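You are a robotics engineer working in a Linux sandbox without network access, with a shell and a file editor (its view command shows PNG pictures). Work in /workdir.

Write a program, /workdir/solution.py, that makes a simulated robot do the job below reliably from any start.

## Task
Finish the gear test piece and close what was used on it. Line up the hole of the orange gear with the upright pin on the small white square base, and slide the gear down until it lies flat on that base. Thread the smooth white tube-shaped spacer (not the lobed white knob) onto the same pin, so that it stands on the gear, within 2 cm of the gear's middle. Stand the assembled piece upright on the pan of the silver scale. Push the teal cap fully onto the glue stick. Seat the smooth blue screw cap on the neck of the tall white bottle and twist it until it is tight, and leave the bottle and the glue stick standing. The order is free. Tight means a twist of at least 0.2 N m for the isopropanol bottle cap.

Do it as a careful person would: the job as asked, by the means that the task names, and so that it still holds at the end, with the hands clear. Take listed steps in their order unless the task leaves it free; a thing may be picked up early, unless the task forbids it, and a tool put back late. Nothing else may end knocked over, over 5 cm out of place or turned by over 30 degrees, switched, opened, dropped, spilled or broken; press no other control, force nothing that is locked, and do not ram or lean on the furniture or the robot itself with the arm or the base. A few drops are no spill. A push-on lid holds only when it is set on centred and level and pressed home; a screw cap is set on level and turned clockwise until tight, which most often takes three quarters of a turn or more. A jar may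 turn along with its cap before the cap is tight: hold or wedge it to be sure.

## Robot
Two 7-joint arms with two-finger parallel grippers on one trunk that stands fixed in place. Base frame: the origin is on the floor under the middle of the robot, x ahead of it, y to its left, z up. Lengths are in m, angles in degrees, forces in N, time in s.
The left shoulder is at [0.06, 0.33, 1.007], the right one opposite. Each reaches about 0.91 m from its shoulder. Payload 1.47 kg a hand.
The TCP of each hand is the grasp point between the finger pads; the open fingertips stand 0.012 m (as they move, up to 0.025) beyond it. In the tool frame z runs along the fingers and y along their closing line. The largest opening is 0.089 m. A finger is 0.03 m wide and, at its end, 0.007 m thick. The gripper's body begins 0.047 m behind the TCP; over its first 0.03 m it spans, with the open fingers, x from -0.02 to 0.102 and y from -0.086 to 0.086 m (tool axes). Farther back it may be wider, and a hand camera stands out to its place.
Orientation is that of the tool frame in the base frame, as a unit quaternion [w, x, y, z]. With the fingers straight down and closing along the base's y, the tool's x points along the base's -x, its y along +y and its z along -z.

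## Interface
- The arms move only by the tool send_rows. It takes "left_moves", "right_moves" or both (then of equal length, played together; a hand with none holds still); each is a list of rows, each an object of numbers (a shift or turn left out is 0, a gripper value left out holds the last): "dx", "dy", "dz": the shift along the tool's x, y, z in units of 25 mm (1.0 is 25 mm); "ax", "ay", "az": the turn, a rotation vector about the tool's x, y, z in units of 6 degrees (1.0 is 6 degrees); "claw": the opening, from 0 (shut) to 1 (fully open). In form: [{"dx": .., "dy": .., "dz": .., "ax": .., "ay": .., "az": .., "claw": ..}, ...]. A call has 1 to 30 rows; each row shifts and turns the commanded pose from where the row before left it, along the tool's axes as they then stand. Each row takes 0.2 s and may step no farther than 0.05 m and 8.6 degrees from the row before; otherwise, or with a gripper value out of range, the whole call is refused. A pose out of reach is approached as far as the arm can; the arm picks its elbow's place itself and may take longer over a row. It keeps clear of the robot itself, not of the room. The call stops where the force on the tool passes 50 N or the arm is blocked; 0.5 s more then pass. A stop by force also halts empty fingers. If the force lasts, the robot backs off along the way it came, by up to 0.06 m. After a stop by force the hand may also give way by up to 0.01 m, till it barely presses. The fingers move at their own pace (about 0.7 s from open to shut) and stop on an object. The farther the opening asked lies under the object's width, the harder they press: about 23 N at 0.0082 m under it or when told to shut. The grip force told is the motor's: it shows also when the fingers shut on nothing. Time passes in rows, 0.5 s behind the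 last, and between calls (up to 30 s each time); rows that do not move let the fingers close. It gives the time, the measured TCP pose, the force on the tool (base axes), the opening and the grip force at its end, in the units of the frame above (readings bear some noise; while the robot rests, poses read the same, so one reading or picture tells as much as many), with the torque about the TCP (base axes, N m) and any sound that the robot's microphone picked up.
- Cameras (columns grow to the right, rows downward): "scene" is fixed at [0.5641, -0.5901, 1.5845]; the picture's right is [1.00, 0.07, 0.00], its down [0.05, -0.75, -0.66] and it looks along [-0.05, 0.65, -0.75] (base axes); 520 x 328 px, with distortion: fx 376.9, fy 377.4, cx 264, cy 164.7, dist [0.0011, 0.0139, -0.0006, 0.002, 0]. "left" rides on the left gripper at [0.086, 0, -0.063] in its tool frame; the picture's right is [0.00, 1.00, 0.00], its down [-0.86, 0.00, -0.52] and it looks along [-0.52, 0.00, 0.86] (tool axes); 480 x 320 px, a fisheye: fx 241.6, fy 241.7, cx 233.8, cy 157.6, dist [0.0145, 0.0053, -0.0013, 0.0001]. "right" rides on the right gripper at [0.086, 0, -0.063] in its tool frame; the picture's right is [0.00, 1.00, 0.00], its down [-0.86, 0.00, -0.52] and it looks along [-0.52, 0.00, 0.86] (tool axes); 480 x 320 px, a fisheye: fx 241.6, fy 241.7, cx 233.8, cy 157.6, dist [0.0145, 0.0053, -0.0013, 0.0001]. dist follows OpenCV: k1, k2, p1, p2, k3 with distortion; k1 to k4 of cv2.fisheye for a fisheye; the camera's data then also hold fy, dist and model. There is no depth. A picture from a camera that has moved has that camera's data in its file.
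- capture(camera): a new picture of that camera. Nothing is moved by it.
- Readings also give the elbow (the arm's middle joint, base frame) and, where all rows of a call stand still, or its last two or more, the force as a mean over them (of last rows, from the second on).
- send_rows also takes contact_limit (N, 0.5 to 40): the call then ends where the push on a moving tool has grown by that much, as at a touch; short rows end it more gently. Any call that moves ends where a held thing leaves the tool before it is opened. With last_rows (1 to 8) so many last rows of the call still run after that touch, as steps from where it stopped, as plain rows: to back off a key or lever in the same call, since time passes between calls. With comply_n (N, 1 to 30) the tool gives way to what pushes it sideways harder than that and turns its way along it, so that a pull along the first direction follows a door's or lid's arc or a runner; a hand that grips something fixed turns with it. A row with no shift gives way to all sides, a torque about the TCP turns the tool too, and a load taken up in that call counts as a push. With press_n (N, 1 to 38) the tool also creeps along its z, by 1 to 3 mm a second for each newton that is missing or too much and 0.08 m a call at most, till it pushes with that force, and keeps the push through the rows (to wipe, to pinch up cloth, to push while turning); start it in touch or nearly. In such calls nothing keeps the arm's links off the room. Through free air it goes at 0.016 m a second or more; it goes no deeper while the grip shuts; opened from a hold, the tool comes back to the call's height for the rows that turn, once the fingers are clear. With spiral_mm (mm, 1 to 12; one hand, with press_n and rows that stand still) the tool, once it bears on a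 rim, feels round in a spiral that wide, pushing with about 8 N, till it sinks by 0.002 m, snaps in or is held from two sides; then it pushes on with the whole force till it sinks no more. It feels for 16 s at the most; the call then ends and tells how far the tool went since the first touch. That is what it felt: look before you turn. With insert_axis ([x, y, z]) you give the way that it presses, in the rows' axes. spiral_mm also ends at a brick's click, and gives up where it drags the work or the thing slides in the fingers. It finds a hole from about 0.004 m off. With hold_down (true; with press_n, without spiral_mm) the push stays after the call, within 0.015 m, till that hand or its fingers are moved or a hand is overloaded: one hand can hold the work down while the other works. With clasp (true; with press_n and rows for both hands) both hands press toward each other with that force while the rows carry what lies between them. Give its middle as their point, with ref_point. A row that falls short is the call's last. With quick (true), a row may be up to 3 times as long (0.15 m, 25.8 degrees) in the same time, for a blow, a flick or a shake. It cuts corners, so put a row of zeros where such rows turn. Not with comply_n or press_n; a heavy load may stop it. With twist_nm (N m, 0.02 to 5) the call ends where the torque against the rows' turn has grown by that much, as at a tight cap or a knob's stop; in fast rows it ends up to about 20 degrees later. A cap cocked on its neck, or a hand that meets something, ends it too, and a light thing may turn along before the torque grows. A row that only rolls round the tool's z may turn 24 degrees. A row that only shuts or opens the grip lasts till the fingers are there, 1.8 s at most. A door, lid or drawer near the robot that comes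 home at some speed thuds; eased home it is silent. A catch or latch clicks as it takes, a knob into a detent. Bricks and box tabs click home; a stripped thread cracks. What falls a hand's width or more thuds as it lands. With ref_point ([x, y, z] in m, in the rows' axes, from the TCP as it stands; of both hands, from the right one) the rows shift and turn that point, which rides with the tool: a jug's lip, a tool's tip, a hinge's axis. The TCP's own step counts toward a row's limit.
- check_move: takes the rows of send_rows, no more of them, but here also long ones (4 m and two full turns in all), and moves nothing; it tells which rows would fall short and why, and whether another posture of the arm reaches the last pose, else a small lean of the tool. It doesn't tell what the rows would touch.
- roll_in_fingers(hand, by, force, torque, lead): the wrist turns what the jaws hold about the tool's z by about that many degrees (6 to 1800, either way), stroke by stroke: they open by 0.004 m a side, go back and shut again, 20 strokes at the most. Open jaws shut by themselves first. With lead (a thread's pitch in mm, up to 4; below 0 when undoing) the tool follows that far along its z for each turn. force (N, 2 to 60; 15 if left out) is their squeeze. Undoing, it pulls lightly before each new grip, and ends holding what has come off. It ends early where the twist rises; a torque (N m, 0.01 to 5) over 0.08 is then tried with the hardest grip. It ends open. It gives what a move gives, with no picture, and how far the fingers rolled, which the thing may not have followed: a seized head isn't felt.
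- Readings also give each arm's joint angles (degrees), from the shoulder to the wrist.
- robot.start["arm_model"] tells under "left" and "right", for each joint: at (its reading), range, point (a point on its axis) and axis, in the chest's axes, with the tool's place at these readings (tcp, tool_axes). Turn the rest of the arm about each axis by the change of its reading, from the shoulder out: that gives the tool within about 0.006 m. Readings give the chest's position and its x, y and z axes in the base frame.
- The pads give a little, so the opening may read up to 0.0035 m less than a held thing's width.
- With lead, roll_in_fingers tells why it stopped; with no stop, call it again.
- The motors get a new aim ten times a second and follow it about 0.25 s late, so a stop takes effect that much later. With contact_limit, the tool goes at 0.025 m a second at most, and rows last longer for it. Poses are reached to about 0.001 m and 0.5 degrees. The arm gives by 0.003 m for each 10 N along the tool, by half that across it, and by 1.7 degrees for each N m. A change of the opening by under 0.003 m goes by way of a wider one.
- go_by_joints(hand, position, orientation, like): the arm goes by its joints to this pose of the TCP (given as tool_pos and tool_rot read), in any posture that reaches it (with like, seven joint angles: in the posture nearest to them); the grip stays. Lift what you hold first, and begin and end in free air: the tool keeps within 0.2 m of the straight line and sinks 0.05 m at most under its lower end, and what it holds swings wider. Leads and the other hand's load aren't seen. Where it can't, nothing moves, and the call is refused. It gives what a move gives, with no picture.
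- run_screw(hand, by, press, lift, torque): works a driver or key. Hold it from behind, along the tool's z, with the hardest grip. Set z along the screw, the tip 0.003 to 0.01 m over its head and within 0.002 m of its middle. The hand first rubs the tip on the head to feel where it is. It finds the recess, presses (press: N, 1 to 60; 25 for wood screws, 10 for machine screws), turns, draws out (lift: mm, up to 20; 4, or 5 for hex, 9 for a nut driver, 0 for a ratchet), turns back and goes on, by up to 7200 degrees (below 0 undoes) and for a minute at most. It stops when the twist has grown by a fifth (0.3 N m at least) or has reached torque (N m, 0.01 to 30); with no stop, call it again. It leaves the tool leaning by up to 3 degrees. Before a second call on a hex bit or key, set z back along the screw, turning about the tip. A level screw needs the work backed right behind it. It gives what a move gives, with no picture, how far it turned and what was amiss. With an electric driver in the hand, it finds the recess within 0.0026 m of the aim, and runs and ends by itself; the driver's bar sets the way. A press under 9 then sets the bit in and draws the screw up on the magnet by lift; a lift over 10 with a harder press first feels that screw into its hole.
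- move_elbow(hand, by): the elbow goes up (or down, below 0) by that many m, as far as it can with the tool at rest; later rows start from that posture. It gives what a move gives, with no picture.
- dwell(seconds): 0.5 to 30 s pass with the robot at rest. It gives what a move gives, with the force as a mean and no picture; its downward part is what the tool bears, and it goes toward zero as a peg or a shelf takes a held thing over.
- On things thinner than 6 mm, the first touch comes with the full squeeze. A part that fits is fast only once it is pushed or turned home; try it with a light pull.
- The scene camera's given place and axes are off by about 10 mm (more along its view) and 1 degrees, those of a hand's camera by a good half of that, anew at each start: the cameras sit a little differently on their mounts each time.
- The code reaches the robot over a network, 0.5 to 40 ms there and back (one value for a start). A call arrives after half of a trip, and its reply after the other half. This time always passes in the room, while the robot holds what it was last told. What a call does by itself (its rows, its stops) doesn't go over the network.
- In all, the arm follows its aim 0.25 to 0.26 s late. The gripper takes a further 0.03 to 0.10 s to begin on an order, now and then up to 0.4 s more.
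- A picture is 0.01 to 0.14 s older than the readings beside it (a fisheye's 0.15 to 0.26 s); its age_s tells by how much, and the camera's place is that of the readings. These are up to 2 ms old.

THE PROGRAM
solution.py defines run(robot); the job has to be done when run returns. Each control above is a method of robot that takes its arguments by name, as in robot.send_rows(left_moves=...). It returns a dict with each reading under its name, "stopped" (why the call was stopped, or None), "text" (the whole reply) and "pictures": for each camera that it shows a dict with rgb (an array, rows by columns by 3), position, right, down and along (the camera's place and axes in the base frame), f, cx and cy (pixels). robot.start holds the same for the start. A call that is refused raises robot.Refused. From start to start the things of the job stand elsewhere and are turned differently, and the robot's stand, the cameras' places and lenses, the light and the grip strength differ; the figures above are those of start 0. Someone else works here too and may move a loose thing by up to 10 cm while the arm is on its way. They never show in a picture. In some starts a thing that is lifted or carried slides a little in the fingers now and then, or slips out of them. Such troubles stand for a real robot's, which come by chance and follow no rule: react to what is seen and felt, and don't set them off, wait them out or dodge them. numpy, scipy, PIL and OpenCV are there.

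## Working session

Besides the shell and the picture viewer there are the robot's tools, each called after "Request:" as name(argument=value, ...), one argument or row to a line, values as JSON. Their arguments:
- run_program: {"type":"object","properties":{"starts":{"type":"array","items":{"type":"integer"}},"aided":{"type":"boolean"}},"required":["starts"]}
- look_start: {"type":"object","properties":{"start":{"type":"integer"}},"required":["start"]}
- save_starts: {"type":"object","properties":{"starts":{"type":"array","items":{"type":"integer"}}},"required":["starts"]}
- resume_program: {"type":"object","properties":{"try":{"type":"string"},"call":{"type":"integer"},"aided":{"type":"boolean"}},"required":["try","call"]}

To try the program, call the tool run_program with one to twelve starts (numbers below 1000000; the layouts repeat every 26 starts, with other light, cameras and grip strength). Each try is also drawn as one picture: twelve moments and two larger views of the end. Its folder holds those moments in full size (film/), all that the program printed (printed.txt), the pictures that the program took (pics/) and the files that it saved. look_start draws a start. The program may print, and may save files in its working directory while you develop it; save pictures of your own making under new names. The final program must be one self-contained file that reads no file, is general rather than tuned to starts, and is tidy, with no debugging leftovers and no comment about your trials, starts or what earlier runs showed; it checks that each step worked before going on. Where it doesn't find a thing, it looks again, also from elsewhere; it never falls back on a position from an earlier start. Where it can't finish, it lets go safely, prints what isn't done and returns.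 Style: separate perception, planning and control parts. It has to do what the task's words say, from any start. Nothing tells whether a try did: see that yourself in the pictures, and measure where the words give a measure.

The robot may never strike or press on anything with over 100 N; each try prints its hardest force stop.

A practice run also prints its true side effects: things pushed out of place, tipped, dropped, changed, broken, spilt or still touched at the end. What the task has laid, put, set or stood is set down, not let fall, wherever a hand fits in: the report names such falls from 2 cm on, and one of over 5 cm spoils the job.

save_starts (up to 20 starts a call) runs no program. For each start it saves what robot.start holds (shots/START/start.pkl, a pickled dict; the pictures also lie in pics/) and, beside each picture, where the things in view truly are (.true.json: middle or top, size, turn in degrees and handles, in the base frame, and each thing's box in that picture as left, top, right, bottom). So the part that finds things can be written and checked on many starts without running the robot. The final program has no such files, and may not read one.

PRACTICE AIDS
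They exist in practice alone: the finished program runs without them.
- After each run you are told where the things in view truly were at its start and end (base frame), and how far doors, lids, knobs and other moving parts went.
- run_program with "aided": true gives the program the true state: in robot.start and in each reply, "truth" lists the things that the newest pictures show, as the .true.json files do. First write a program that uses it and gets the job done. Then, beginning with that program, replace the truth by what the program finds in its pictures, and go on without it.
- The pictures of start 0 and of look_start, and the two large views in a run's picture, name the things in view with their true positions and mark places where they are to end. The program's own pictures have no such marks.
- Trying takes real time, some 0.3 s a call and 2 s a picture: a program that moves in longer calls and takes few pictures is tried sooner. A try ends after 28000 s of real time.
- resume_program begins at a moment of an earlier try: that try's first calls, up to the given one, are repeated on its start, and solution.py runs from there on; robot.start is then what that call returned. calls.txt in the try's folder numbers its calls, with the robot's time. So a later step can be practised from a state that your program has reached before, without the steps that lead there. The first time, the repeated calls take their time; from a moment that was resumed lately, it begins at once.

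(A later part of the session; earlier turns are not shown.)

```bash
cd /workdir; cat src/p4_job.py
```

```text
# --------------------------------------------------------------------------------------
# Skills: looking for things, going to them, picking them up and putting them down
# --------------------------------------------------------------------------------------

FREE_STEP, CARRY_STEP = 0.035, 0.018

# A move that is to end at a touch aims this far beyond it.
OVERSHOOT = 0.01

# The fingers are asked to stop wider than the gear, so that a base that slips from them
# does not leave them closed on the parts above it.
BASE_GRIP = 0.0555


class Skills:
    def __init__(self, robot):
        self.start = robot.start
        self.arms = Arms(robot)
        self.cameras = Cameras()
        self.scene = self.planner = None
        self.loads = dict.fromkeys(HANDS)
        self.doubtful = set(SHAPES)

    # ---- looking ----

    def view(self, hand):
        return self.cameras.view(hand, self.arms.picture(hand), self.arms.opening(hand))

    def tour(self, ahead):
        views = []
        for poses in zip(*(survey_poses(hand, ahead) for hand in HANDS)):
            self.arms.move({hand: [pose] for hand, pose in zip(HANDS, poses)})
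            views += [self.view(hand) for hand in HANDS]
        return views

    def survey(self):
        """Calibrate the cameras and find all things, with a second round for any not found."""
        views = [self.cameras.view(hand, self.start["pictures"][hand], FULL_OPENING)
                 for hand in HANDS]
        views += self.tour(0.0)
        scene = Scene(self.cameras.calibrate(views))
        names = sorted(SHAPES, key=lambda name: name != "scale")
        missing = [name for name in names if not scene.recognise(name, views)]
        if missing:
            views += self.tour(-0.06)
            missing = [name for name in missing if not scene.recognise(name, views)]
        scene.bench = Bench(scene, views)
        self.scene, self.planner, self.doubtful = scene, Planner(scene), set(missing)

    def observe(self, hand, name):
        """Measure the thing from where the hand is; returns the view, or None if it has gone."""
        view, load = self.view(hand), self.loads[hand]
        covers = [solid(load.name, load.place_at(self.arms.pose(hand)).foot)] if load else []
        place, quality = self.scene.locate(name, view, covers)
        if quality < GOOD_FIT:
            return None
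        self.scene.move(name, place)
        return view

    def expect(self, hand, name, tolerance=0.004):
        """See that the thing stands where it is thought to."""
        place, quality = self.scene.locate(name, self.view(hand))
        astray = level_distance(place.foot, self.scene.places[name].foot)
        if quality < FAIR_FIT or astray > tolerance:
            self.doubtful.add(name)
            raise Trouble(f"the {name} is not where it should be")

    def search(self, name):
        """Look for the thing from three sides of its last place, and then all over the bench."""
        self.doubtful.add(name)
        if not (name in self.scene.places and self.search_nearby(name)):
            self.unload()
            for hand in HANDS:
                self.park(hand)
            views = self.tour(0.02)
            if not self.scene.recognise(name, views):
                self.search_askew(name, views)
                raise Trouble(f"the {name} is nowhere to be seen")
        self.doubtful -= set(self.scene.pile(name))

    def search_nearby(self, name):
        foot, views = self.scene.confirmed.get(name, self.scene.places[name].foot), []
        hand = max(nearest_first(foot), key=lambda hand: bool(self.loads[hand]))
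        self.park(other_hand(hand))
        height = max(self.scene.height + 0.18, self.scene.top(name) + 0.09)
        for pose in search_poses(hand, np.array([*foot[:2], height])):
            self.travel(hand, self.planner.lifted_clear(pose, self.loads[hand]))
            views.append(self.view(hand))
            if len(views) > 1 and self.scene.recognise(name, views, foot):
                return True
        self.search_askew(name, views, foot)
        return False

    def search_askew(self, name, views, near=None):
        """If the views show that the top of the thing's pile is askew, begin to put that right."""
        part = self.scene.pile(name)[-1]
        pinned = part in PINNED_ATTITUDES and self.scene.seated(part)
        attitudes = (PINNED_ATTITUDES if pinned else LOOSE_ATTITUDES).get(part, ())
        askew = self.scene.find_askew(part, views, near, attitudes)
        if askew and pinned:
            self.draw_from_scale(askew.middle)
        elif askew:
            self.stand_up(askew)

    # ---- moving ----

    def nearest_hands(self, name):
        foot = self.scene.places[name].foot
        return sorted(HANDS, key=lambda hand: level_distance(self.arms.pose(hand).point, foot))

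    def holding(self, hand):
        return self.arms.holds(hand, SHAPES[self.loads[hand].name].grip_width)

    def go(self, hand, route):
        """Follow the waypoints, more slowly with a load, and see that the load is still held."""
        load = self.loads[hand]
        self.arms.move({hand: route}, CARRY_STEP if load else FREE_STEP)
        if load and not self.holding(hand):
            raise Trouble(f"the {load.name} slipped from the fingers")

    def travel(self, hand, goal):
        load = self.loads[hand]
        level = goal.point[2] if load else self.scene.height + 0.135
        self.go(hand, self.planner.route(hand, self.arms.pose(hand), goal, self.arms.opening(hand),
                                         load, level))

    def park(self, hand):
        if np.linalg.norm(self.arms.pose(hand).point - parking_pose(hand).point) > 0.02:
            self.travel(hand, parking_pose(hand))

    def rise(self, hand, height):
        pose = self.arms.pose(hand)
        if pose.point[2] < height:
            self.arms.play({hand: self.arms.rows(hand, [pose.at_height(height)], CARRY_STEP)})

    def untangle(self):
        """Take an arm that is in an awkward posture high over the bench and out of it."""
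        for hand in filter(self.arms.is_tangled, HANDS):
            self.rise(hand, parking_pose(hand).point[2])
            self.arms.swing_to(hand, parking_pose(hand))

    def approach(self, hand, name, plan):
        """Go and look at the thing until it is where the plan expects; returns pose and view."""
        for _ in range(4):
            poses, expected = plan(), self.scene.places[name].foot
            if not poses:
                raise Trouble(f"the {hand} hand cannot get at the {name}")
            self.travel(hand, poses[1])
            view = self.observe(hand, name)
            if view is None:
                self.scene.refuted[name].append(expected)
                self.search(name)
            elif level_distance(self.scene.places[name].foot, expected) < 0.006:
                return poses[0], view
        raise Trouble(f"the {name} is not where it was seen")

    def confirm(self, hand, name):
        """Step back and see that the thing stands where it was put, by the top of its pile."""
        uppermost = self.scene.pile(name)[-1]
        below = fingertip_length(self.arms.opening(hand))
        look = look_pose(self.arms.pose(hand), self.scene.top(uppermost), below)
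        self.arms.play({hand: self.arms.rows(hand, [look])})
        self.expect(hand, uppermost, 0.008)

    # ---- picking up and putting down ----

    def pick(self, hand, name, tilt=0.0, wanted_spin=180.0):
        self.park(other_hand(hand))
        self.arms.set_opening(hand, wide_opening(name))
        plan = partial(self.planner.grasp, hand, name, tilt, wanted_spin)
        grasp, view = self.approach(hand, name, plan)
        if self.scene.is_upside_down(name, view):
            self.stand_up(Askew(name, self.scene.middle(name), 0.0, UPSIDE_DOWN))
        self.grip(hand, name, grasp)
        if name in SEATS:
            self.loads[hand] = measure_load(self.loads[hand], self.view(hand))

    def grip(self, hand, name, planned):
        """From the look pose, go down on the thing and shut the fingers on it."""
        arms, scene = self.arms, self.scene
        place, yaw = scene.places[name], planned.yaw
        if name == "axle":
            yaw += (place.yaw - yaw + 45) % 90 - 45
        grasp = grasp_pose(name, place.foot, yaw, planned.tilt).at_height(planned.point[2])
        hover = grasp.at_height(max(map(scene.top, scene.pile(name))) + 0.03)
        self.go(hand, [grasp.at_height(arms.pose(hand).point[2]), hover])
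        self.expect(hand, name)
        if name == "axle":
            grasp = self.feel_for_ground(hand, grasp)
        elif arms.feel_towards(hand, grasp) and arms.height_over(hand, grasp) > 0.003:
            raise Trouble(f"the fingers met something at the {name}")
        arms.settle(hand, grasp)
        arms.set_opening(hand, BASE_GRIP if name == "axle" else 0.0)
        if not arms.holds(hand, SHAPES[name].grip_width):
            arms.set_opening(hand, wide_opening(name))
            raise Trouble(f"the fingers missed the {name}")
        load = Load.taken(name, place, arms.pose(hand))
        self.loads[hand] = replace(load, foot=load.foot * [1, 0, 1])
        scene.carried = set(scene.pile(name))

    def feel_for_ground(self, hand, grasp):
        """The grasp at which the shut fingertips just clear the ground beside the thin base."""
        swing = fingertip_length(BASE_SIDE) - fingertip_length(self.arms.opening(hand))
        touch = grasp.shifted(swing * grasp.axes[:, 2])
        self.go(hand, [grasp.shifted(UP * 0.012)])
        touched = self.arms.feel_towards(hand, touch.shifted(-UP * OVERSHOOT))
        if not touched or self.arms.height_over(hand, touch) > 0.003:
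            raise Trouble("the fingers did not find the ground beside the axle")
        return grasp.shifted(UP * (self.arms.height_over(hand, touch) + 0.0005))

    def release(self, hand, foot):
        """Open the fingers, note where the load now stands and lift the hand clear of it."""
        load, pose = self.loads[hand], self.arms.pose(hand)
        self.arms.set_opening(hand, wide_opening(load.name))
        self.loads[hand], self.scene.carried = None, set()
        self.scene.move(load.name, Place(foot, load.place_at(pose).yaw))
        self.rise(hand, max(map(self.scene.top, self.scene.pile(load.name))) + 0.035)

    def ground_under_load(self, hand):
        return self.scene.ground(self.loads[hand].place_at(self.arms.pose(hand)).foot)

    def set_down(self, hand, pose):
        """Lower the load until the ground bears it, let go, and see that it stands."""
        name = self.loads[hand].name
        self.go(hand, [pose.at_height(self.arms.pose(hand).point[2]), pose.shifted(UP * 0.012)])
        touched = self.arms.feel_towards(hand, pose.shifted(-UP * OVERSHOOT))
        if not touched or self.arms.height_over(hand, pose) > 0.008:
            raise Trouble(f"the {name} did not come down on the ground")
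        self.release(hand, self.ground_under_load(hand))
        self.confirm(hand, name)

    def put_aside(self, hand, hands, above=CARRY_ABOVE):
        """Put the load down on the nearest roomy spot that these hands reach."""
        near = self.ground_under_load(hand)
        pose = self.planner.resting_pose(hand, self.loads[hand], near, hands)
        self.travel(hand, pose.shifted(UP * above))
        self.set_down(hand, pose)

    def unload(self):
        for hand in HANDS:
            if self.loads[hand]:
                self.put_aside(hand, [hand])

    def pinch(self, hand, name, grasp):
        """Take a part that does not stand as usual, by feel."""
        arms = self.arms
        self.park(other_hand(hand))
        arms.set_opening(hand, wide_opening(name))
        self.travel(hand, grasp.shifted(UP * 0.05))
        if not arms.feel_towards(hand, grasp) or arms.height_over(hand, grasp) < 0.005:
            arms.settle(hand, grasp.at_height(arms.pose(hand).point[2]))
            arms.set_opening(hand, 0.0)
        if not arms.holds(hand, SHAPES[name].grip_width):
            arms.set_opening(hand, wide_opening(name))
            self.rise(hand, grasp.point[2] + 0.05)
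            raise Trouble(f"the fingers missed the {name}")

    def stand_up(self, askew):
        """Turn a part that is askew by up to a quarter turn towards upright, on a free spot."""
        name = askew.name
        self.doubtful.add(name)
        self.scene.places[name] = Place(askew.middle - UP * SHAPES[name].height / 2)
        self.scene.confirmed[name] = self.scene.ground(askew.middle)
        self.unload()
        plan = self.planner.righting(askew)
        if not plan:
            self.make_room(name)
            raise Trouble(f"room had to be made at the {name}")
        hand, grasp, load = plan
        self.pinch(hand, name, grasp)
        self.loads[hand], self.scene.carried = load, {name}
        self.put_aside(hand, HANDS, 0.04)
        raise Trouble(f"the {name} had to be stood up")

    def draw_from_scale(self, middle):
        """Free a piece that leans on the scale or stands too near it, by its spacer's middle."""
        self.doubtful.add("axle")
        self.scene.move("axle", Place(self.scene.ground(middle)))
        self.unload()
        plan = self.planner.drag(middle)
        if not plan:
            raise Trouble("no hand can get at the spacer")
        hand, grasp, end = plan
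        self.pinch(hand, "spacer", grasp)
        self.arms.feel_towards(hand, end)
        self.arms.set_opening(hand, wide_opening("spacer"))
        self.rise(hand, grasp.point[2] + 0.05)
        raise Trouble("the piece had to be drawn away from the scale")

    def make_room(self, name, stuck=()):
        other = self.planner.hindrance(name, stuck)
        if not other:
            raise Trouble(f"no hand can get at the {name}")
        self.relocate(other, (*stuck, name))

    def relocate(self, name, stuck=()):
        """Move the thing to where both hands reach it, or else something that is in its way."""
        self.unload()
        places = self.scene.places
        choice = self.planner.one_handed(name, lambda hand, load: True, TILTS)
        if choice:
            self.pick(choice[0], name, choice[1])
            self.put_aside(choice[0], HANDS)
        elif (name == "axle" and self.scene.seated("spacer") and "scale" in places
              and 0.0 < self.scene.beside("scale", places["axle"].foot) < DRAG_GAP - 0.02):
            self.draw_from_scale(self.scene.middle("spacer"))
        else:
            self.make_room(name, stuck)

    def fetch(self, name, deliver, tilts=(0.0,)):
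        """Get the thing into a hand that can deliver it, moving it nearer first if need be."""
        for hand, load in self.loads.items():
            if load and load.name == name and name not in self.doubtful and deliver(hand, load):
                return hand
        self.unload()
        for _ in range(3):
            choice = self.planner.one_handed(name, deliver, tilts)
            if choice:
                self.pick(choice[0], name, choice[1])
                return choice[0]
            self.relocate(name)
        raise Trouble(f"no hand can deliver the {name}")

    def note_lost_loads(self):
        for hand, load in self.loads.items():
            if load and not self.holding(hand):
                self.doubtful.add(load.name)
                self.release(hand, self.ground_under_load(hand))


# --------------------------------------------------------------------------------------
# The job: every step is looked at beforehand, checked afterwards and tried again if need be
# --------------------------------------------------------------------------------------

ATTEMPTS = 10

# A part that sticks is tried again along a spiral, which reaches this far from the aim.
PECKS = [share * heading(137.5 * count) for count, share in enumerate(np.linspace(0.0, 1.0, 15))]
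PECK_REACH = {"gear": 0.004, "spacer": 0.004, "glue cap": 0.0022, "bottle cap": 0.0028}
SLIDE_PUSH, GLUE_CAP_PUSH = 5.0, 11.0
TIGHT_TWIST = 0.3
THREAD_START, FULL_SPIN = 100.0, 300.0


class Job(Skills):
    def __init__(self, robot):
        super().__init__(robot)
        self.holder = None

    # ---- putting a part on its carrier ----

    def bring_over_carrier(self, part, usable=lambda hand: True):
        """Fetch the part and line it up; returns the hand and the pose at which it will be home."""
        def deliver(hand, load):
            return self.planner.seating(hand, load) and usable(hand)

        carrier, nominal = SEATS[part][0], Load.taken(part, Place(UP), grasp_pose(part, UP, 0.0))
        if not any(deliver(hand, nominal) for hand in HANDS):
            self.relocate(carrier)
        hand = self.fetch(part, deliver)
        pose, view = self.approach(hand, carrier,
                                   lambda: self.planner.seating(hand, self.loads[hand]))
        self.loads[hand] = measure_load(self.loads[hand], view)
        home = self.loads[hand].pose_for(self.scene.seat(part), pose.yaw)
        self.go(hand, [home.at_height(self.arms.pose(hand).point[2]), self.over_rim(part, home)])
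        self.loads[hand] = measure_load(self.loads[hand], self.view(hand))
        return hand, self.loads[hand].pose_for(self.scene.seat(part), pose.yaw)

    @staticmethod
    def over_rim(part, home):
        carrier, height = SEATS[part]
        return home.shifted(UP * (SHAPES[carrier].height - height + 0.005))

    def lower_home(self, hand, home, slack):
        """Feel the load down its carrier, trying again close by wherever it sticks."""
        arms, part = self.arms, self.loads[hand].name
        for peck in PECKS:
            aim = home.shifted(PECK_REACH[part] * peck)
            arms.settle(hand, self.over_rim(part, aim))
            if not arms.feel_towards(hand, aim.shifted(-UP * OVERSHOOT)):
                self.doubtful.add(SEATS[part][0])
                raise Trouble(f"there is nothing under the {part}")
            inside = arms.height_over(hand, self.over_rim(part, home)) < -0.009
            if inside and arms.height_over(hand, home) > slack:
                arms.press(hand, SLIDE_PUSH)
            if not self.holding(hand):
                raise Trouble(f"the {part} slipped from the fingers")
            if arms.height_over(hand, home) <= slack:
                return
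            self.go(hand, [arms.pose(hand).at_height(self.over_rim(part, home).point[2])])
        self.unload()
        raise Trouble(f"the {part} does not go onto the {SEATS[part][0]}")

    def leave_seated(self, hand):
        part = self.loads[hand].name
        self.release(hand, self.scene.seat(part))
        self.confirm(hand, part)

    # ---- the test piece ----

    def finish_piece(self):
        scene = self.scene
        for part in ("gear", "spacer"):
            if not scene.seated(part):
                hand, home = self.bring_over_carrier(part)
                self.lower_home(hand, home, 0.0035)
                self.leave_seated(hand)
        off_middle = level_distance(scene.places["axle"].foot, scene.places["scale"].foot)
        if scene.carried or off_middle > 0.025:
            hand = self.fetch("axle", self.planner.weighing, TILTS)
            pose, _ = self.approach(hand, "scale",
                                    lambda: self.planner.weighing(hand, self.loads[hand]))
            self.set_down(hand, pose)
        for part in ("gear", "spacer"):
            if not scene.seated(part):
                raise Trouble(f"the {part} has come off the pin")

    # ---- the glue stick ----

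    def take_seated(self, part, hands, wanted_spin=180.0):
        for hand in hands:
            if self.planner.grasp(hand, part, 0.0, wanted_spin):
                self.pick(hand, part, 0.0, wanted_spin)
                return hand
        raise Trouble(f"no hand can get at the {part}")

    def cap_glue_stick(self):
        arms = self.arms
        if self.scene.seated("glue cap"):
            hand = self.take_seated("glue cap", self.nearest_hands("glue stick"))
            home = arms.pose(hand)
        else:
            hand, home = self.bring_over_carrier("glue cap")
            self.lower_home(hand, home, 0.005)
        arms.press(hand, SLIDE_PUSH)
        snapped = arms.press(hand, GLUE_CAP_PUSH) or arms.press(hand, 1.6 * GLUE_CAP_PUSH)
        if not snapped and arms.height_over(hand, home) > 0.002:
            raise Trouble("the glue cap did not go home")
        self.leave_seated(hand)

    # ---- the bottle ----

    def hold_bottle(self, hand):
        """Take the bottle's body from the side, while the other hand's camera watches its cap."""
        arms = self.arms
        arms.set_opening(hand, FULL_OPENING)
        for hold, run_in in self.planner.holds(hand):
            above = run_in.shifted(-0.03 * heading(hold.yaw)).at_height(hold.point[2] + 0.08)
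            route = [above.at_height(above.point[2] + 0.05), above, run_in]
            if arms.can_follow(hand, route + [hold]):
                break
        else:
            raise Trouble("no hand can hold the bottle")
        self.holder = (hand, route[::-1])
        arms.move({hand: route})
        self.expect(other_hand(hand), "bottle cap")
        touched = arms.feel_towards(hand, hold)
        if touched and level_distance(arms.pose(hand).point, hold.point) > 0.004:
            raise Trouble("the fingers met the bottle")
        arms.set_opening(hand, 0.0)
        if not arms.holds(hand, 2 * SHAPES["bottle"].radius):
            raise Trouble("the fingers missed the bottle")

    def free_bottle(self):
        if self.holder:
            (hand, route), self.holder = self.holder, None
            self.arms.set_opening(hand, FULL_OPENING)
            self.arms.move({hand: route + [parking_pose(hand)]}, 0.025)

    def turn_cap(self, hand, angle):
        """Turn clockwise about the bottle's axis, pressing lightly; returns whether it got hard."""
        start, axis = self.arms.pose(hand), self.scene.places["bottle"].foot
        angle = min(angle, spin(hand, start) - SPIN_RANGE[0])
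        route = [Pose(axis + yaw_turn(-turn) @ (start.point - axis), start.yaw - turn)
                 for turn in np.arange(7.0, angle, 7.0)]
        return bool(route and self.arms.play({hand: self.arms.rows(hand, route)},
                                             press_n=SLIDE_PUSH, twist_nm=TIGHT_TWIST))

    def bears_twist(self, hand):
        """Wind on a little at a time; returns whether the cap holds well over the twist asked."""
        for _ in range(8):
            self.arms.wind(hand, 0.5)
            if self.arms.twist(hand) > TIGHT_TWIST:
                return True
        return False

    def cap_bottle(self):
        def usable(hand):
            return self.planner.holds(other_hand(hand))

        def plan(hand):
            return self.planner.grasp(hand, "bottle cap", 0.0, FULL_SPIN)

        if not self.scene.seated("bottle cap"):
            hand, home = self.bring_over_carrier("bottle cap", usable)
            self.lower_home(hand, home, 0.005)
            self.turn_cap(hand, THREAD_START)
            self.leave_seated(hand)
        hands = [hand for hand in self.nearest_hands("bottle") if plan(hand) and usable(hand)]
        if not hands:
            self.relocate("bottle")
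            raise Trouble("the bottle had to be moved to be held")
        hand = hands[0]
        self.park(other_hand(hand))
        self.arms.set_opening(hand, wide_opening("bottle cap"))
        for _ in range(4):
            if not self.holder:
                self.approach(hand, "bottle cap", lambda: plan(hand))
                self.hold_bottle(other_hand(hand))
            self.grip(hand, "bottle cap", self.approach(hand, "bottle cap", lambda: plan(hand))[0])
            tight = self.turn_cap(hand, 360.0) and self.bears_twist(hand)
            self.release(hand, self.scene.seat("bottle cap"))
            if tight:
                self.free_bottle()
                return self.confirm(hand, "bottle cap")
        raise Trouble("the bottle cap does not get tight")

    # ---- the whole ----

    def recover(self):
        """Let go of what stands by itself, and take note of anything that has been lost."""
        for hand, load in self.loads.items():
            if load and self.scene.seated(load.name):
                self.release(hand, self.scene.seat(load.name))
        self.free_bottle()
        self.note_lost_loads()
        self.untangle()

    def attempt(self, step, things):
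        """Try a step until it works; after repeated trouble all its things are sought anew."""
        for count in range(ATTEMPTS):
            try:
                self.recover()
                if count and count % 3 == 0:
                    self.doubtful |= set(things)
                for name in things:
                    if name in self.doubtful and name not in self.scene.carried:
                        self.search(name)
                step()
                return True
            except Trouble as trouble:
                print(f"Trouble: {trouble}")
        return False

    def withdraw(self):
        """Put down whatever is still held and take both hands out of the way."""
        for action in (self.recover, self.unload, *(partial(self.park, hand) for hand in HANDS)):
            try:
                action()
            except Trouble as trouble:
                print(f"Trouble: {trouble}")

    def run(self):
        steps = (("the test piece, assembled and on the scale", self.finish_piece,
                  ("scale", "axle", "gear", "spacer")),
                 ("the cap on the glue stick", self.cap_glue_stick, ("glue cap", "glue stick")),
                 ("the cap tight on the bottle", self.cap_bottle, ("bottle cap", "bottle")))
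        try:
            self.survey()
        except Trouble as trouble:
            print(f"Nothing is done, as the bench could not be surveyed: {trouble}")
            return
        for title, step, things in steps:
            print(f"{'Done' if self.attempt(step, things) else 'Not done'}: {title}")
        self.withdraw()


def run(robot):
    Job(robot).run()
```

```bash
cd /workdir; cat src/p2_plan.py src/p3_ctrl.py
```

```text
# --------------------------------------------------------------------------------------
# Planning: reach, clearance, grasps, routes and free spots
# --------------------------------------------------------------------------------------

SHOULDERS = {"left": np.array([0.06, 0.33, 1.007]), "right": np.array([0.06, -0.33, 1.007])}
ARM_LENGTH, WRIST_LENGTH, WRIST_OFFSET = 0.649, 0.247, 0.076
SPIN_RANGE = (35.0, 325.0)
TILTS = (0.0, 12.0, -12.0, 22.0, -22.0, 32.0)
RISES = (0.0, 0.02, 0.04, 0.07, 0.10, 0.14, 0.18, 0.22, 0.26, -0.04, -0.08, -0.14)
DETOURS = (0.0, 0.06, -0.06, 0.12, -0.12, 0.2, -0.2)
FINGER_PLAY = 0.018
HIGH_GRIP, DRAG_GAP = 0.007, 0.08
LOOK_BACK, LOOK_ABOVE, CARRY_ABOVE = 0.04, 0.035, 0.015
ELBOW_ROOM = dict.fromkeys(SHAPES, 0.07) | {"bottle": 0.15, "glue stick": 0.10, "axle": 0.08}
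CLUTTER_HEIGHT = 0.038
SAFE_CLEARANCE, AMPLE_CLEARANCE = 0.006, 0.03
HOLD_HEIGHT, HOLD_TILT, HOLD_SHORT, HOLD_RUN_IN = 0.105, -65.0, 0.008, 0.07

# The tool's tilts at which a tumbled part is taken and put down. Laying it on its side takes a
# quarter turn; on the way to its foot it rocks the rest by itself.
TURNS_TO_SIDE = ((-32.0, 58.0), (58.0, -32.0))
TURNS_TO_FOOT = ((-32.0, 45.0), (45.0, -32.0), (-22.0, 45.0), (32.0, -32.0), (-12.0, 58.0),
                 (0.0, 58.0))


def wide_opening(name):
    return min(SHAPES[name].grip_width + FINGER_PLAY, FULL_OPENING)


def box_points(*spans):
    ticks = [np.linspace(low, high, int(abs(high - low) / 0.02) + 2) for low, high in spans]
    return np.array(list(product(*ticks)))


@lru_cache
def hand_points(opening):
    """Points in the tool frame that fill the hand, its camera and the wrist."""
    jaw, tip, knuckle = opening / 2, fingertip_length(opening), 0.053 + 0.37 * opening
    finger = np.vstack([box_points((-0.016, 0.016), (jaw, jaw + 0.007), (tip - 0.012, tip)),
                        box_points((-0.016, 0.016), (jaw, jaw + 0.014), (-0.03, tip - 0.012)),
                        box_points((-0.018, 0.018), (jaw, knuckle), (-0.065, -0.038))])
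    wrist = [(0.052, 0.165), (0.06, 0.19), *product((0.055, 0.11), (0.21, 0.25, 0.29))]
    rings = [circle(radius, 24) - UP * back for radius, back in wrist]
    return np.vstack([finger, finger * [1, -1, 1], *rings,
                      box_points((-0.022, 0.028), (-0.053, 0.053), (-0.07, -0.047)),
                      box_points((-0.036, 0.036), (-0.05, 0.05), (-0.15, -0.09)),
                      box_points((-0.057, -0.04), (-0.017, 0.017), (-0.12, -0.075)),
                      box_points((0.045, 0.11), (-0.015, 0.015), (-0.11, -0.05))])


def azimuth(hand, point):
    away = point - SHOULDERS[hand]
    return np.degrees(np.arctan2(away[1], away[0]))


def spin(hand, pose):
    """The wrist's turn: 180 with the camera on the side away from the shoulder."""
    return (pose.yaw - azimuth(hand, pose.point)) % 360


def unwound(hand, pose):
    """The same pose with the yaw counted so that no turn crosses the wrist's stop."""
    return replace(pose, yaw=azimuth(hand, pose.point) + spin(hand, pose))


def spare_reach(hand, pose):
    """How much farther the arm could stretch, or fold, at this pose."""
    along = pose.axes[:, 2]
    inward = SHOULDERS[hand] - (pose.point - WRIST_LENGTH * along)
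    stretch = np.linalg.norm(inward - WRIST_OFFSET * unit(inward - (inward @ along) * along))
    return min(ARM_LENGTH - stretch, stretch - 0.13)


def reaches(hand, pose, spare):
    """A hand that lies nearly flat needs its wrist well out, or the elbow folds shut."""
    wrist = pose.point - WRIST_LENGTH * pose.axes[:, 2]
    if pose.tilt > max(TILTS) and level_distance(wrist, SHOULDERS[hand]) < 0.36:
        return False
    return SPIN_RANGE[0] <= spin(hand, pose) <= SPIN_RANGE[1] and spare_reach(hand, pose) > spare


def parking_pose(hand):
    side = 1 if hand == "left" else -1
    return Pose(SHOULDERS[hand] + [0.25, side * 0.22, 0.10], 180.0)


def survey_poses(hand, ahead):
    """Views all over the hand's half of the bench, turned and tilted for the calibration."""
    side = 1 if hand == "left" else -1
    tour = ((0.44, 0.18, 1.07, 40, 0), (0.46, 0.36, 1.03, 90, 0), (0.50, 0.16, 1.03, 120, 10),
            (0.40, 0.20, 1.07, 170, 15), (0.52, 0.15, 1.05, 175, 30), (0.44, 0.38, 1.05, 200, 20),
            (0.45, 0.22, 1.03, 265, 0))
    return [Pose(np.array([x + ahead, side * y, z]), side * yaw, tilt)
            for x, y, z, yaw, tilt in tour]


def grasp_pose(name, foot, yaw, tilt=0.0):
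    """The pose at which the shut fingers hold the thing, clear of what it stands on."""
    shape, lean = SHAPES[name], np.sin(np.radians(tilt))
    tip = foot + UP * (shape.grip_above + 0.016 * abs(lean)) - 0.02 * lean * heading(yaw)
    pose = Pose(tip, yaw, tilt)
    return pose.shifted(-fingertip_length(shape.grip_width) * pose.axes[:, 2])


def turning_pose(askew, yaw, tilt, end_tilt):
    """The deepest grasp on a tumbled part: the fingertips just clear the ground at the first
    tilt, and come down on it just ahead of the part at the second."""
    pose = Pose(askew.middle, yaw, tilt)
    ups = np.array([pose.axes[2], replace(pose, tilt=end_tilt).axes[2]])
    gaps = (0.002, 0.002 if end_tilt == tilt else -0.003)
    depths = askew.height_after(np.array([0.0, end_tilt - tilt])) - gaps
    tip = np.linalg.lstsq(ups, 0.016 * np.abs(ups[:, 0]) - depths, rcond=1e-6)[0]
    length = fingertip_length(SHAPES[askew.name].grip_width)
    return pose.shifted(pose.axes @ tip - length * pose.axes[:, 2])


def righting_grasps(askew):
    """Sets of like grasps on a part that is askew, each with the tilt at which to put it down.

    The last ones do not turn the part, and only get it to a roomier spot.
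    """
    ends = askew.yaw + np.array([0.0, 180.0])
    if askew.lean < LYING_LEAN:
        foot = askew.middle - UP * (SHAPES[askew.name].height / 2 - HIGH_GRIP)
        for skew, tilt in product((0, 30, -30, 60, -60, 90), TILTS):
            yield [grasp_pose(askew.name, foot, yaw + skew, tilt) for yaw in ends], tilt
        return
    turns = TURNS_TO_SIDE if askew.lean == UPSIDE_DOWN else TURNS_TO_FOOT
    for tilt, end_tilt in (*turns, *zip(TILTS, TILTS)):
        if askew.lean == UPSIDE_DOWN:
            yaws = np.arange(0.0, 360.0, 20.0)
        elif askew.name == "spacer" or tilt == end_tilt:
            yaws = ends
        else:
            yaws = ends[1:] if end_tilt > tilt else ends[:1]
        yield [turning_pose(askew, yaw, tilt, end_tilt) for yaw in yaws], end_tilt


def look_pose(pose, top, below):
    """A pose over and behind this one that clears a top by what hangs below the TCP."""
    return pose.at_height(top + LOOK_ABOVE + below).shifted(LOOK_BACK * heading(pose.yaw))


def search_poses(hand, point):
    """Poses that look from three sides at the bench under this point, as near as is in reach."""
    inward = unit((SHOULDERS[hand] - point) * [1, 1, 0])
    for turn in (180.0, 100.0, 260.0):
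        yaw = azimuth(hand, point) + turn
        pose = Pose(point - 0.05 * heading(yaw), yaw)
        nearer = (pose.shifted(shift * inward) for shift in np.arange(0.0, 0.5, 0.02))
        yield next((pose for pose in nearer if reaches(hand, pose, 0.02)), parking_pose(hand))


def nearest_first(point):
    return sorted(HANDS, key=lambda hand: level_distance(point, SHOULDERS[hand]))


class Planner:
    """Chooses poses and routes from what is known of the scene."""

    def __init__(self, scene):
        self.scene, self.places = scene, scene.places

    def room(self, points, ignore=()):
        """Each point's distance from the things; nearness to clutter only counts as a drawback."""
        scene = self.scene
        over_clutter = points[..., 2] - scene.height - CLUTTER_HEIGHT
        room = np.maximum(scene.bench.clutter_distance(points), over_clutter).clip(SAFE_CLEARANCE)
        for name in self.places.keys() - scene.carried - set(ignore):
            room = np.minimum(room, scene.distance(name, points))
        return room

    def clearance(self, poses, opening, load=None, ignore=()):
        points = hand_points(round(opening, 3))
        if load:
            points = np.vstack([points, load.points])
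        cloud = np.concatenate([pose.point + points @ pose.axes.T for pose in poses])
        return min(self.room(cloud, ignore).min(), AMPLE_CLEARANCE)

    def lifted_clear(self, pose, load):
        """The pose, raised as far as it takes to keep well away from everything."""
        higher = [pose.shifted(UP * rise) for rise in np.arange(0.0, 0.16, 0.02)]
        return max(higher, key=lambda pose: self.clearance([pose], FULL_OPENING, load))

    def best(self, hand, options, name, ignore, wanted_spin=180.0):
        """Of (work pose, look pose) pairs, the one in reach with the most room, or None."""
        rated, spare = [], 0.004 if self.scene.carried else 0.008
        for work, look in options:
            above = work.at_height(look.point[2])
            if not all(reaches(hand, pose, spare) for pose in (work, above, look)):
                continue
            poses = (work, work.towards(above, 0.5), above, look)
            room = self.clearance(poses, wide_opening(name), ignore=ignore)
            if room >= SAFE_CLEARANCE:
                rated.append((room - 4e-5 * abs(spin(hand, work) - wanted_spin), work, look))
        return max(rated, key=lambda option: option[0])[1:] if rated else None

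    def underneath(self, foot):
        return ["scale"] if self.scene.ground(foot)[2] > self.scene.height else []

    def grasp(self, hand, name, tilt=0.0, wanted_spin=180.0):
        """The best (grasp pose, look pose) for picking the thing up, or None."""
        place, pile = self.places[name], self.scene.pile(name)
        yaws = place.yaw + np.arange(0, 360, 90.0 if name == "axle" else 10.0)
        top, below = max(map(self.scene.top, pile)), fingertip_length(wide_opening(name))
        ignore = pile + self.underneath(place.foot)
        for lift in (0.0, HIGH_GRIP) if name == "spacer" else (0.0,):
            grasps = [grasp_pose(name, place.foot + UP * lift, yaw, tilt) for yaw in yaws]
            options = [(grasp, look_pose(grasp, top, below)) for grasp in grasps]
            if plan := self.best(hand, options, name, ignore, wanted_spin):
                return plan
        return None

    def righting(self, askew):
        """The (hand, grasp, load) for setting a part that is askew nearer upright, or None."""
        ignore = [askew.name, *self.underneath(askew.middle)]
        hands = nearest_first(askew.middle)
        for hand, (grasps, end_tilt) in product(hands, righting_grasps(askew)):
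            options = [(grasp, grasp.shifted(UP * 0.05)) for grasp in grasps]
            if plan := self.best(hand, options, askew.name, ignore):
                grasp = plan[0]
                up = replace(grasp, tilt=end_tilt).axes[2]
                middle = (askew.middle - grasp.point) @ grasp.axes
                foot = middle - askew.height_after(end_tilt - grasp.tilt) * up
                return hand, grasp, Load(askew.name, foot, end_tilt)
        return None

    def delivery(self, hand, load, foot, top, ignore=()):
        """The best (pose, look pose) for bringing the load's foot to this point, or None."""
        poses = [load.pose_for(foot, yaw) for yaw in np.arange(0, 360, 10.0)]
        options = [(pose, look_pose(pose, top, load.below)) for pose in poses]
        return self.best(hand, options, load.name,
                         [*ignore, *self.scene.pile(load.name), *self.underneath(foot)])

    def seating(self, hand, load):
        scene, carrier = self.scene, SEATS[load.name][0]
        return self.delivery(hand, load, scene.seat(load.name), scene.top(carrier),
                             ignore=scene.pile(carrier))

    def weighing(self, hand, load):
        """The piece goes to the pan's middle in one low, straight move."""
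        pan = self.scene.ground(self.places["scale"].foot)
        plan = self.delivery(hand, load, pan, pan[2])
        return plan and (plan[0], plan[0].shifted(UP * CARRY_ABOVE))

    def drag(self, middle):
        """The (hand, grasp, end) for drawing the piece from the scale by its spacer, or None."""
        scene, pile = self.scene, self.scene.pile("axle")
        foot = middle - UP * (0.0125 - HIGH_GRIP)
        outward = scene.away_from_scale(foot)
        yaw = np.degrees(np.arctan2(outward[1], outward[0]))
        gap = max(DRAG_GAP - scene.beside("scale", foot), 0.02)
        base = scene.ground(foot) + circle(SHAPES["axle"].radius)
        shifts = [gap / np.cos(np.radians(swing)) * heading(yaw + swing)
                  for swing in (0, 25, -25, 45, -45)]
        rooms = [min(self.room(base + shift, pile + ["scale"]).min(), 0.02) for shift in shifts]
        shift = shifts[np.argmax(rooms - 0.02 * np.array(shifts)[:, 0])]
        for hand, skew, tilt in product(nearest_first(foot), (0, 30, -30), TILTS):
            grasps = [grasp_pose("spacer", foot, yaw + skew + turn, tilt) for turn in (0, 180)]
            options = [(grasp, grasp.shifted(shift + UP * 0.05)) for grasp in grasps]
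            if plan := self.best(hand, options, "spacer", pile):
                return hand, plan[0], plan[0].shifted(shift)
        return None

    def one_handed(self, name, deliver, tilts):
        """A (hand, tilt) with which one hand can both pick the thing and deliver it."""
        place = self.places[name]
        for tilt, hand in product(tilts, nearest_first(place.foot)):
            plan = self.grasp(hand, name, tilt)
            if plan and deliver(hand, Load.taken(name, place, plan[0])):
                return hand, tilt
        return None

    def hindrance(self, name, stuck):
        """The movable pile that crowds the thing most, by its bottom, or None."""
        others = {self.scene.pile(other)[0] for other in self.places} - {"scale", name, *stuck}
        crowding = {other: max(ELBOW_ROOM[name], ELBOW_ROOM[other])
                    - level_distance(self.places[other].foot, self.places[name].foot)
                    for other in others}
        too_near = [other for other in others if crowding[other] > 0]
        return max(too_near, key=crowding.get, default=None)

    def holds(self, hand):
        """Side grasps on the bottle's body as (pose, run-in pose), the roomiest first."""
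        foot, rated = self.places["bottle"].foot, []
        for swing in (30, 45, 60, 75, 90, -30, -45, -60, -75, -90):
            yaw = azimuth(hand, foot) + swing
            hold = Pose(foot + UP * HOLD_HEIGHT - HOLD_SHORT * heading(yaw), yaw, HOLD_TILT)
            run_in = hold.shifted(-HOLD_RUN_IN * heading(yaw))
            room = self.clearance((hold, run_in), FULL_OPENING, ignore=self.scene.pile("bottle"))
            behind = hold.point - 0.3 * heading(yaw)
            crowding = max(0.0, 0.4 - level_distance(behind, SHOULDERS[other_hand(hand)]))
            if spare_reach(hand, hold) > 0.004 and room >= SAFE_CLEARANCE:
                rated.append((room - 2e-4 * abs(abs(swing) - 45) - 0.2 * crowding, hold, run_in))
        return [option[1:] for option in sorted(rated, key=lambda option: -option[0])]

    def free_spots(self, name, hands):
        """The roomy spots on the bench that these hands reach with ease."""
        shape, own = SHAPES[name], self.scene.pile(name)
        spots = self.scene.bench.spots(shape.radius + 0.03)
        spots = spots[self.room(spots, own) > shape.radius + 0.025]
        spots = spots[self.room(spots + UP * 0.07, own + ["scale"]) >= AMPLE_CLEARANCE]
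        for other in self.places.keys() - {"scale", *own}:
            apart = max(ELBOW_ROOM[name], ELBOW_ROOM[other])
            spots = spots[level_distance(spots, self.places[other].foot) > apart]
        overs = [Pose(spot + UP * (shape.height + 0.05), 0.0) for spot in spots]
        return spots[[all(spare_reach(hand, over) > 0.035 for hand in hands) for over in overs]]

    def resting_pose(self, hand, load, near, hands):
        """The pose that puts the load on the free spot nearest to a point."""
        spots = self.free_spots(load.name, hands)
        while len(spots):
            spot = spots[np.argmin(level_distance(spots, near))]
            if plan := self.delivery(hand, load, spot, spot[2]):
                return plan[0]
            spots = spots[level_distance(spots, spot) > 0.025]
        raise Trouble(f"there is no room to put the {load.name} down")

    def route(self, hand, start, goal, opening, load, level):
        """Waypoints from start to goal: up, across as near the wanted level as is clear, down."""
        start, goal = unwound(hand, start), unwound(hand, goal)
        aside = np.cross(UP, unit((goal.point - start.point) * [1, 1, 0]))
        options = sorted(product(RISES, DETOURS), key=lambda pair: 3 * abs(pair[0]) + abs(pair[1]))
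        best = (-np.inf, [goal])
        for rise, detour in options:
            first = start.at_height(max(level + rise, start.point[2]))
            last = goal.at_height(max(level + rise, goal.point[2]))
            via = first.towards(last, 0.5).shifted(detour * aside)
            if min(spare_reach(hand, pose) for pose in (first, via, last)) < 0.002:
                continue
            if detour and not self.scene.bench.is_under(via.point):
                continue
            count = int(max(np.linalg.norm(first.point - via.point) / 0.015,
                            abs(via.yaw - first.yaw) / 8)) + 2
            poses = [a.towards(b, share) for a, b in ((first, via), (via, last))
                     for share in np.linspace(0, 1, count)]
            room = self.clearance(poses, opening, load)
            if room > best[0]:
                best = (room, [first, via, last, goal])
            if room >= 0.012:
                break
        return best[1]


# --------------------------------------------------------------------------------------
# Control: rows for the arms, gentle contact, the fingers and the cameras
# --------------------------------------------------------------------------------------

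ROW_SHIFT, ROW_TURN, ROWS_PER_CALL = 0.025, 6.0, 29
STILL = {"dx": 0.0}
TOUCH = 4.0
USUAL_POSTURE = [0.0, -32.0, -28.0, 119.0, -14.0, 90.0, -25.0]


class Arms:
    """Moves the hands through poses and reads them back."""

    def __init__(self, robot):
        self.robot = robot
        self.readings = robot.start
        self.corrections = {}
        for hand in HANDS:
            self.align(hand, robot.start["pictures"][hand])

    def call(self, control, **arguments):
        try:
            reply = getattr(self.robot, control)(**arguments)
        except self.robot.Refused as refusal:
            raise Trouble(f"{control} was refused: {refusal}") from refusal
        if "left_tool_pos" in reply:
            self.readings = reply
        return reply

    def read_frame(self, hand):
        turn = Rotation.from_quat(np.roll(self.readings[f"{hand}_tool_rot"], -1))
        return np.array(self.readings[f"{hand}_tool_pos"]), turn.as_matrix()

    def align(self, hand, picture):
        """Count the tool's pose from now on in the frame in which the pictures are placed."""
        point, axes = self.read_frame(hand)
        seen_point, seen_axes = tool_frame_of(picture)
        self.corrections[hand] = (seen_point - point, seen_axes @ axes.T)

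    def frame(self, hand):
        (point, axes), (shift, turn) = self.read_frame(hand), self.corrections[hand]
        return point + shift, turn @ axes

    def pose(self, hand):
        point, axes = self.frame(hand)
        yaw, tilt = np.degrees(np.arctan2([-axes[0, 1], axes[2, 0]], [axes[1, 1], -axes[2, 2]]))
        return unwound(hand, Pose(point, yaw, tilt))

    def opening(self, hand):
        return self.readings[f"{hand}_width"]

    def picture(self, hand):
        self.call("dwell", seconds=0.5)
        picture = self.call("capture", camera=hand)["pictures"][hand]
        self.align(hand, picture)
        return picture

    def rows(self, hand, waypoints, step=0.035):
        point, axes = self.frame(hand)
        start, rows = self.pose(hand), []
        for goal in (unwound(hand, waypoint) for waypoint in waypoints):
            turn = np.hypot(goal.yaw - start.yaw, goal.tilt - start.tilt)
            count = int(max(np.linalg.norm(goal.point - start.point) / step, turn / 7.5)) + 1
            for pose in (start.towards(goal, (k + 1) / count) for k in range(count)):
                shift = (pose.point - point) @ axes / ROW_SHIFT
                roll = Rotation.from_matrix(axes.T @ pose.axes).as_rotvec(degrees=True) / ROW_TURN
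                rows.append(dict(zip(("dx", "dy", "dz", "ax", "ay", "az"),
                                     map(float, (*shift, *roll)))))
                point, axes = pose.point, pose.axes
            start = goal
        return rows

    def play(self, rows_by_hand, **options):
        """Send the rows of one or both hands; returns why they were stopped, or None."""
        count = max(map(len, rows_by_hand.values()))
        for first in range(0, count, ROWS_PER_CALL):
            size = min(ROWS_PER_CALL, count - first) + 1
            moves = {f"{hand}_moves": (rows[first:first + size - 1] + [STILL] * size)[:size]
                     for hand, rows in rows_by_hand.items()}
            stopped = self.call("send_rows", **moves, **options)["stopped"]
            if stopped:
                return stopped
        return None

    def move(self, routes, step=0.035):
        """Take each hand along its waypoints through free air."""
        stopped = self.play({hand: self.rows(hand, route, step) for hand, route in routes.items()})
        if stopped:
            raise Trouble(f"the move was stopped: {stopped}")
        for hand, route in routes.items():
            if np.linalg.norm(self.pose(hand).point - route[-1].point) > 0.01:
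                raise Trouble(f"the {hand} hand fell short of its aim")

    def is_tangled(self, hand):
        """Whether the wrist has flipped over or a joint is at its stop."""
        angles = np.array(self.readings[f"{hand}_joint angles"])
        low, high = np.transpose(self.robot.start["arm_model"][hand]["range"])
        return angles[5] < 0 or np.min([angles - low, high - angles]) < 8

    def swing_to(self, hand, pose):
        """Go to the pose by the joints, into the arm's usual posture."""
        turn = np.roll(Rotation.from_matrix(pose.axes).as_quat(), 1)
        self.call("go_by_joints", hand=hand, position=pose.point.tolist(),
                  orientation=turn.tolist(), like=USUAL_POSTURE)

    def can_follow(self, hand, route):
        rows = self.rows(hand, route, step=0.2)
        merged = self.call("check_move", **{f"{hand}_moves": rows[:30]})
        return len(rows) <= 30 and not any("fall short" in key for key in merged)

    def settle(self, hand, pose):
        """Work off the last millimetre that a move leaves."""
        for _ in range(5):
            error = pose.point - self.pose(hand).point
            if np.linalg.norm(error[:2]) < 0.0004 and abs(error[2]) < 0.0007:
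                return
            self.move({hand: [pose.shifted(-0.2 * error)]})

    def feel_towards(self, hand, pose):
        """Go slowly until the pose or a touch; returns whether it touched."""
        return bool(self.play({hand: self.rows(hand, [pose], 0.003)}, contact_limit=TOUCH))

    def height_over(self, hand, pose):
        return self.pose(hand).point[2] - pose.point[2]

    def press(self, hand, force):
        """Push along the fingers for a moment; returns the sounds that were heard."""
        self.play({hand: [STILL] * 10}, press_n=force)
        return str(self.readings.get("heard", ""))

    def set_opening(self, hand, opening):
        self.call("send_rows", **{f"{hand}_moves": [{"claw": float(opening / FULL_OPENING)}]})

    def holds(self, hand, width):
        return abs(self.opening(hand) - width) < 0.004 and self.readings[f"{hand}_finger_force"] > 5

    def wind(self, hand, angle):
        """Roll the tool clockwise about its fingers."""
        self.play({hand: [{"az": angle / ROW_TURN}]})

    def twist(self, hand):
        """The torque about the vertical between the hand and what it holds."""
        samples = [self.call("dwell", seconds=0.5)[f"{hand}_wrist_torque"][2] for _ in range(3)]
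        return abs(np.mean(samples))
```

```bash
cd /workdir; cat dev/replay.py; cat src/dev_wrap.py | head -70; cat /tmp/inj4.py; cat dev/tumble.sh dev/fault.sh; cat /tmp/inj2.py
```

```text
import sys,pickle,os,numpy as np
def load(run,extra=''):
    g={'__name__':'sol'}; import types; m=types.ModuleType('sol'); sys.modules['sol']=m
    exec(compile(open('/workdir/solution.py').read()+extra,'solution','exec'),m.__dict__)
    s,l=pickle.load(open(f'/workdir/runs/{run}/log.pkl','rb'))
    class R:
        start=s; i=0
        class Refused(Exception): pass
        def __getattr__(r,n):
            def f(**k):
                e=l[r.i]; r.i+=1
                if e[0]!=n: print('diverged',r.i,n,e[0]); raise SystemExit
                return e[2]
            return f
    os.chdir('/tmp'); return m,R()

# ---- development wrapper
import pickle as _pk, traceback as _tb, sys as _sys
np.set_printoptions(precision=2,suppress=True,linewidth=200)
TN={'printed gear':'gear','printed spacer':'spacer','printed test axle':'axle','glue stick':'glue stick','glue stick cap':'glue cap','isopropanol bottle':'bottle','isopropanol bottle cap':'bottle cap','kitchen scale pan':'scale'}
TRUE={}; ROBOT=[]; LOG=[]; NOTES=[]
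def note(*a,loud=False):
    NOTES.append('   # '+' '.join(map(str,a)))
    if loud: _pr(len(LOG),*a)
def _truth(r):
    t=r.get('truth') or []
    for x in (t if isinstance(t,list) else t['things']):
        if x['name'] in TN and not(x['name']=='printed gear' and (x['size'][0]<.045 or x['centre'][0]>.84)): TRUE[TN[x['name']]]=x
class _Spy:
    def __init__(s,r): s.r=r; s.start=r.start; s.Refused=r.Refused; _truth(r.start)
    def __getattr__(s,n):
        def f(**k):
            fr=_sys._getframe(1); st=[]
            while fr: st.append(fr.f_code.co_name); fr=fr.f_back
            st=[x for x in st[::-1] if x not in('call','play','<lambda>','<listcomp>','<module>')]; st=st[st.index('_main')+2:] if '_main' in st else st
            r=getattr(s.r,n)(**k); _truth(r); LOG.append((n,k,r,st))
            hs=[h for h in HANDS if h+'_moves' in k]
            line=f"{len(LOG)} {n} {'/'.join(st)} "+str({a:b for a,b in k.items() if 'moves' not in a} or '')
            if n=='send_rows':
                for h in hs: line+=f" | {h[0]} t{r['clock']} {r[h+'_tool_pos']} F{r[h+'_force']} Tz{r[h+'_wrist_torque'][2]} w{r[h+'_width']} j7 {r[h+'_joint angles'][6]}"
                line+=f" {r.get('heard') or ''} {r['stopped'] or ''}"
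            if n=='check_move': line+=r['text'][:300]
            if n!='dwell' or 'twist' in st: NOTES.append(line+(str([r[h+'_wrist_torque'] for h in HANDS]) if n=='dwell' else ''))
            return r
        return f
_ml=measure_load
def measure_load(load,view):
    n=_ml(load,view); t=TRUE.get(load.name); raw=_ml(replace(load,seen=None),view).seen
    tt=((np.r_[t['centre'][:2],t['foot_top_z'][0]]-view.tool_point)@view.tool_axes-load.foot)*1e3 if t else ''
    note('in hand',load.name,'first' if load.seen is None else 'later',None if raw is None else (raw-(load.foot if load.seen is None else load.seen))*1e3,'true',tt,loud=raw is None or (load.seen is not None and n.foot is not load.foot))
    return n
_me=measure
def measure(look,foot,views,reach,covers=()):
    name=[k for k in LOOKS if LOOKS[k].rings is look.rings][0]
    p,q=_me(look,foot,views,reach,covers); note('measure',name,len(views),f'q {q:.2f}',(p.foot*1e3).round(1),(p.foot-foot)[:2]*1e3,loud=reach==.008 and q<.5)
    return p,q
_fa=Scene.find_askew
def _fa2(s,n,v,a,at):
    r=_fa(s,n,v,a,at); t=TRUE.get(n)
    note('askew',n,r and ((r.middle*1e3).round(),round(r.yaw),r.lean),t and (t['centre'],t.get('tilt'),t['yaw']),loud=True); return r
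Scene.find_askew=_fa2
_pa=patchiness
def patchiness(c,m,o,v):
    r=_pa(c,m,o,v); note('patchy',c,round(r,3),loud=o[2]>.5 and .075<r<.2); return r
_pr=print
def print(*a):
    NOTES.append('   ! '+' '.join(map(str,a)))
    if not str(a[0]).startswith('Done'): _pr(len(LOG),*[str(x)[:110 if 'Trouble:' in str(x)[:9] else 2000] for x in a])
_real=run
def _main(r): _real(r)
def run(robot):
    spy=_Spy(robot); ROBOT.append(spy)
    try: _main(spy)
    except Exception: print(_tb.format_exc()[-900:])
    finally:
        _pk.dump((robot.start,LOG),open('log.pkl','wb')); open('notes.txt','w').write('\n'.join(NOTES)+'\n')

# ---- development only: tumble both caps on purpose, to practise the recovery
_done=[]; _boc=Job.bring_over_carrier
def _boc2(self,part,usable=lambda h:True):
    if part in FAULTS and part not in _done:
        _done.append(part); rng=np.random.default_rng(len(_done)+int(self.start['pictures']['left']['rgb'].sum()))
        plan=self.planner.righting(Askew(part,self.scene.middle(part),0.,180.))
        if plan:
            hand,grasp,load=plan; self.pinch(hand,part,grasp); self.loads[hand],self.scene.carried=load,{part}
            a,b=self.scene.places[part].foot,self.scene.places[SEATS[part][0]].foot
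            for _ in range(60):
                spot=self.scene.ground(a+rng.uniform(0,1)*(b-a)+rng.uniform(0,.05)*heading(rng.uniform(0,360)))
                p=load.pose_for(spot+UP*rng.uniform(.004,DROP),rng.uniform(0,360))
                if reaches(hand,p,.02) and reaches(hand,p.shifted(UP*.1),.02) and self.planner.clearance([p.shifted(UP*z) for z in(0,.03,.06,.1)],.055,load)>.008:
                    self.travel(hand,p.shifted(UP*.04)); self.go(hand,[p]); self.release(hand,spot); self.arms.call('dwell',seconds=2); self.doubtful.add(part); self.view(hand)
                    t=TRUE[part]; note('DROP',part,((t['centre']-spot)[:2]*1e3).round(),t['tilt'],loud=True); raise Trouble('-')
            self.unload(); self.doubtful.add(part); raise Trouble('-')
    return _boc(self,part,usable)
Job.bring_over_carrier=_boc2
_att=Job.attempt
Job.attempt=lambda s,step,things: _att(s,step,things) if any(f in things for f in FAULTS) else True
if not hasattr(Scene,'is_upside_down'): Scene.is_upside_down=lambda s,n,v: TRUE[n].get('tilt',0)>150
#!/bin/bash
cd /workdir; dev/build.sh; echo "FAULTS=($1,); DROP=$2" >> solution.py; cat /tmp/inj4.py >> solution.py; python -m py_compile solution.py
#!/bin/bash
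cd /workdir; dev/build.sh; echo "FAULT='$1'" >> solution.py; cat src/dev_fault.py >> solution.py; python -m py_compile solution.py

# ---- development only: let the spacer go in awkward places, to practise the recovery
ATTEMPTS=12; _go=Skills.go; _n=[]
def _go2(self,hand,route):
    load=self.loads[hand]
    if load and load.name=='spacer' and len(route)>2 and len(_n)<3 and _sys._getframe(2).f_code.co_name=='approach':
        _n.append(1); rng=np.random.default_rng(int(self.start['pictures']['left']['rgb'].sum())+len(_n))
        _go(self,hand,route); goal=route[-1]; axle=self.scene.places['axle'].foot
        if len(_n)==1:
            spot=self.planner.free_spot('spacer',axle,HANDS); p=self.planner.delivery(hand,replace(load,tilt=60.),spot,spot[2])[0].at_height(spot[2]+.04)
            _n.extend([0]*9); self.travel(hand,p.shifted(UP*.04)); self.arms.feel_towards(hand,p.shifted(-UP*.03)); del _n[1:]
        else:
            p=load.pose_for(axle+rng.uniform(.022,.052)*heading(rng.uniform(0,360))+UP*.05,goal.yaw); _go(self,hand,[p.at_height(goal.point[2]),p])
        self.arms.set_opening(hand,.05); self.arms.call('dwell',seconds=2); self.rise(hand,.86); self.view(hand); t=TRUE['spacer']
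        note('DROP',((t['centre']-axle)*1e3).round(),t.get('tilt'),loud=True); raise Trouble('-')
    _go(self,hand,route)
Skills.go=_go2
_att=Job.attempt
Job.attempt=lambda s,step,things: _att(s,step,things) if 'spacer' in things else True
```

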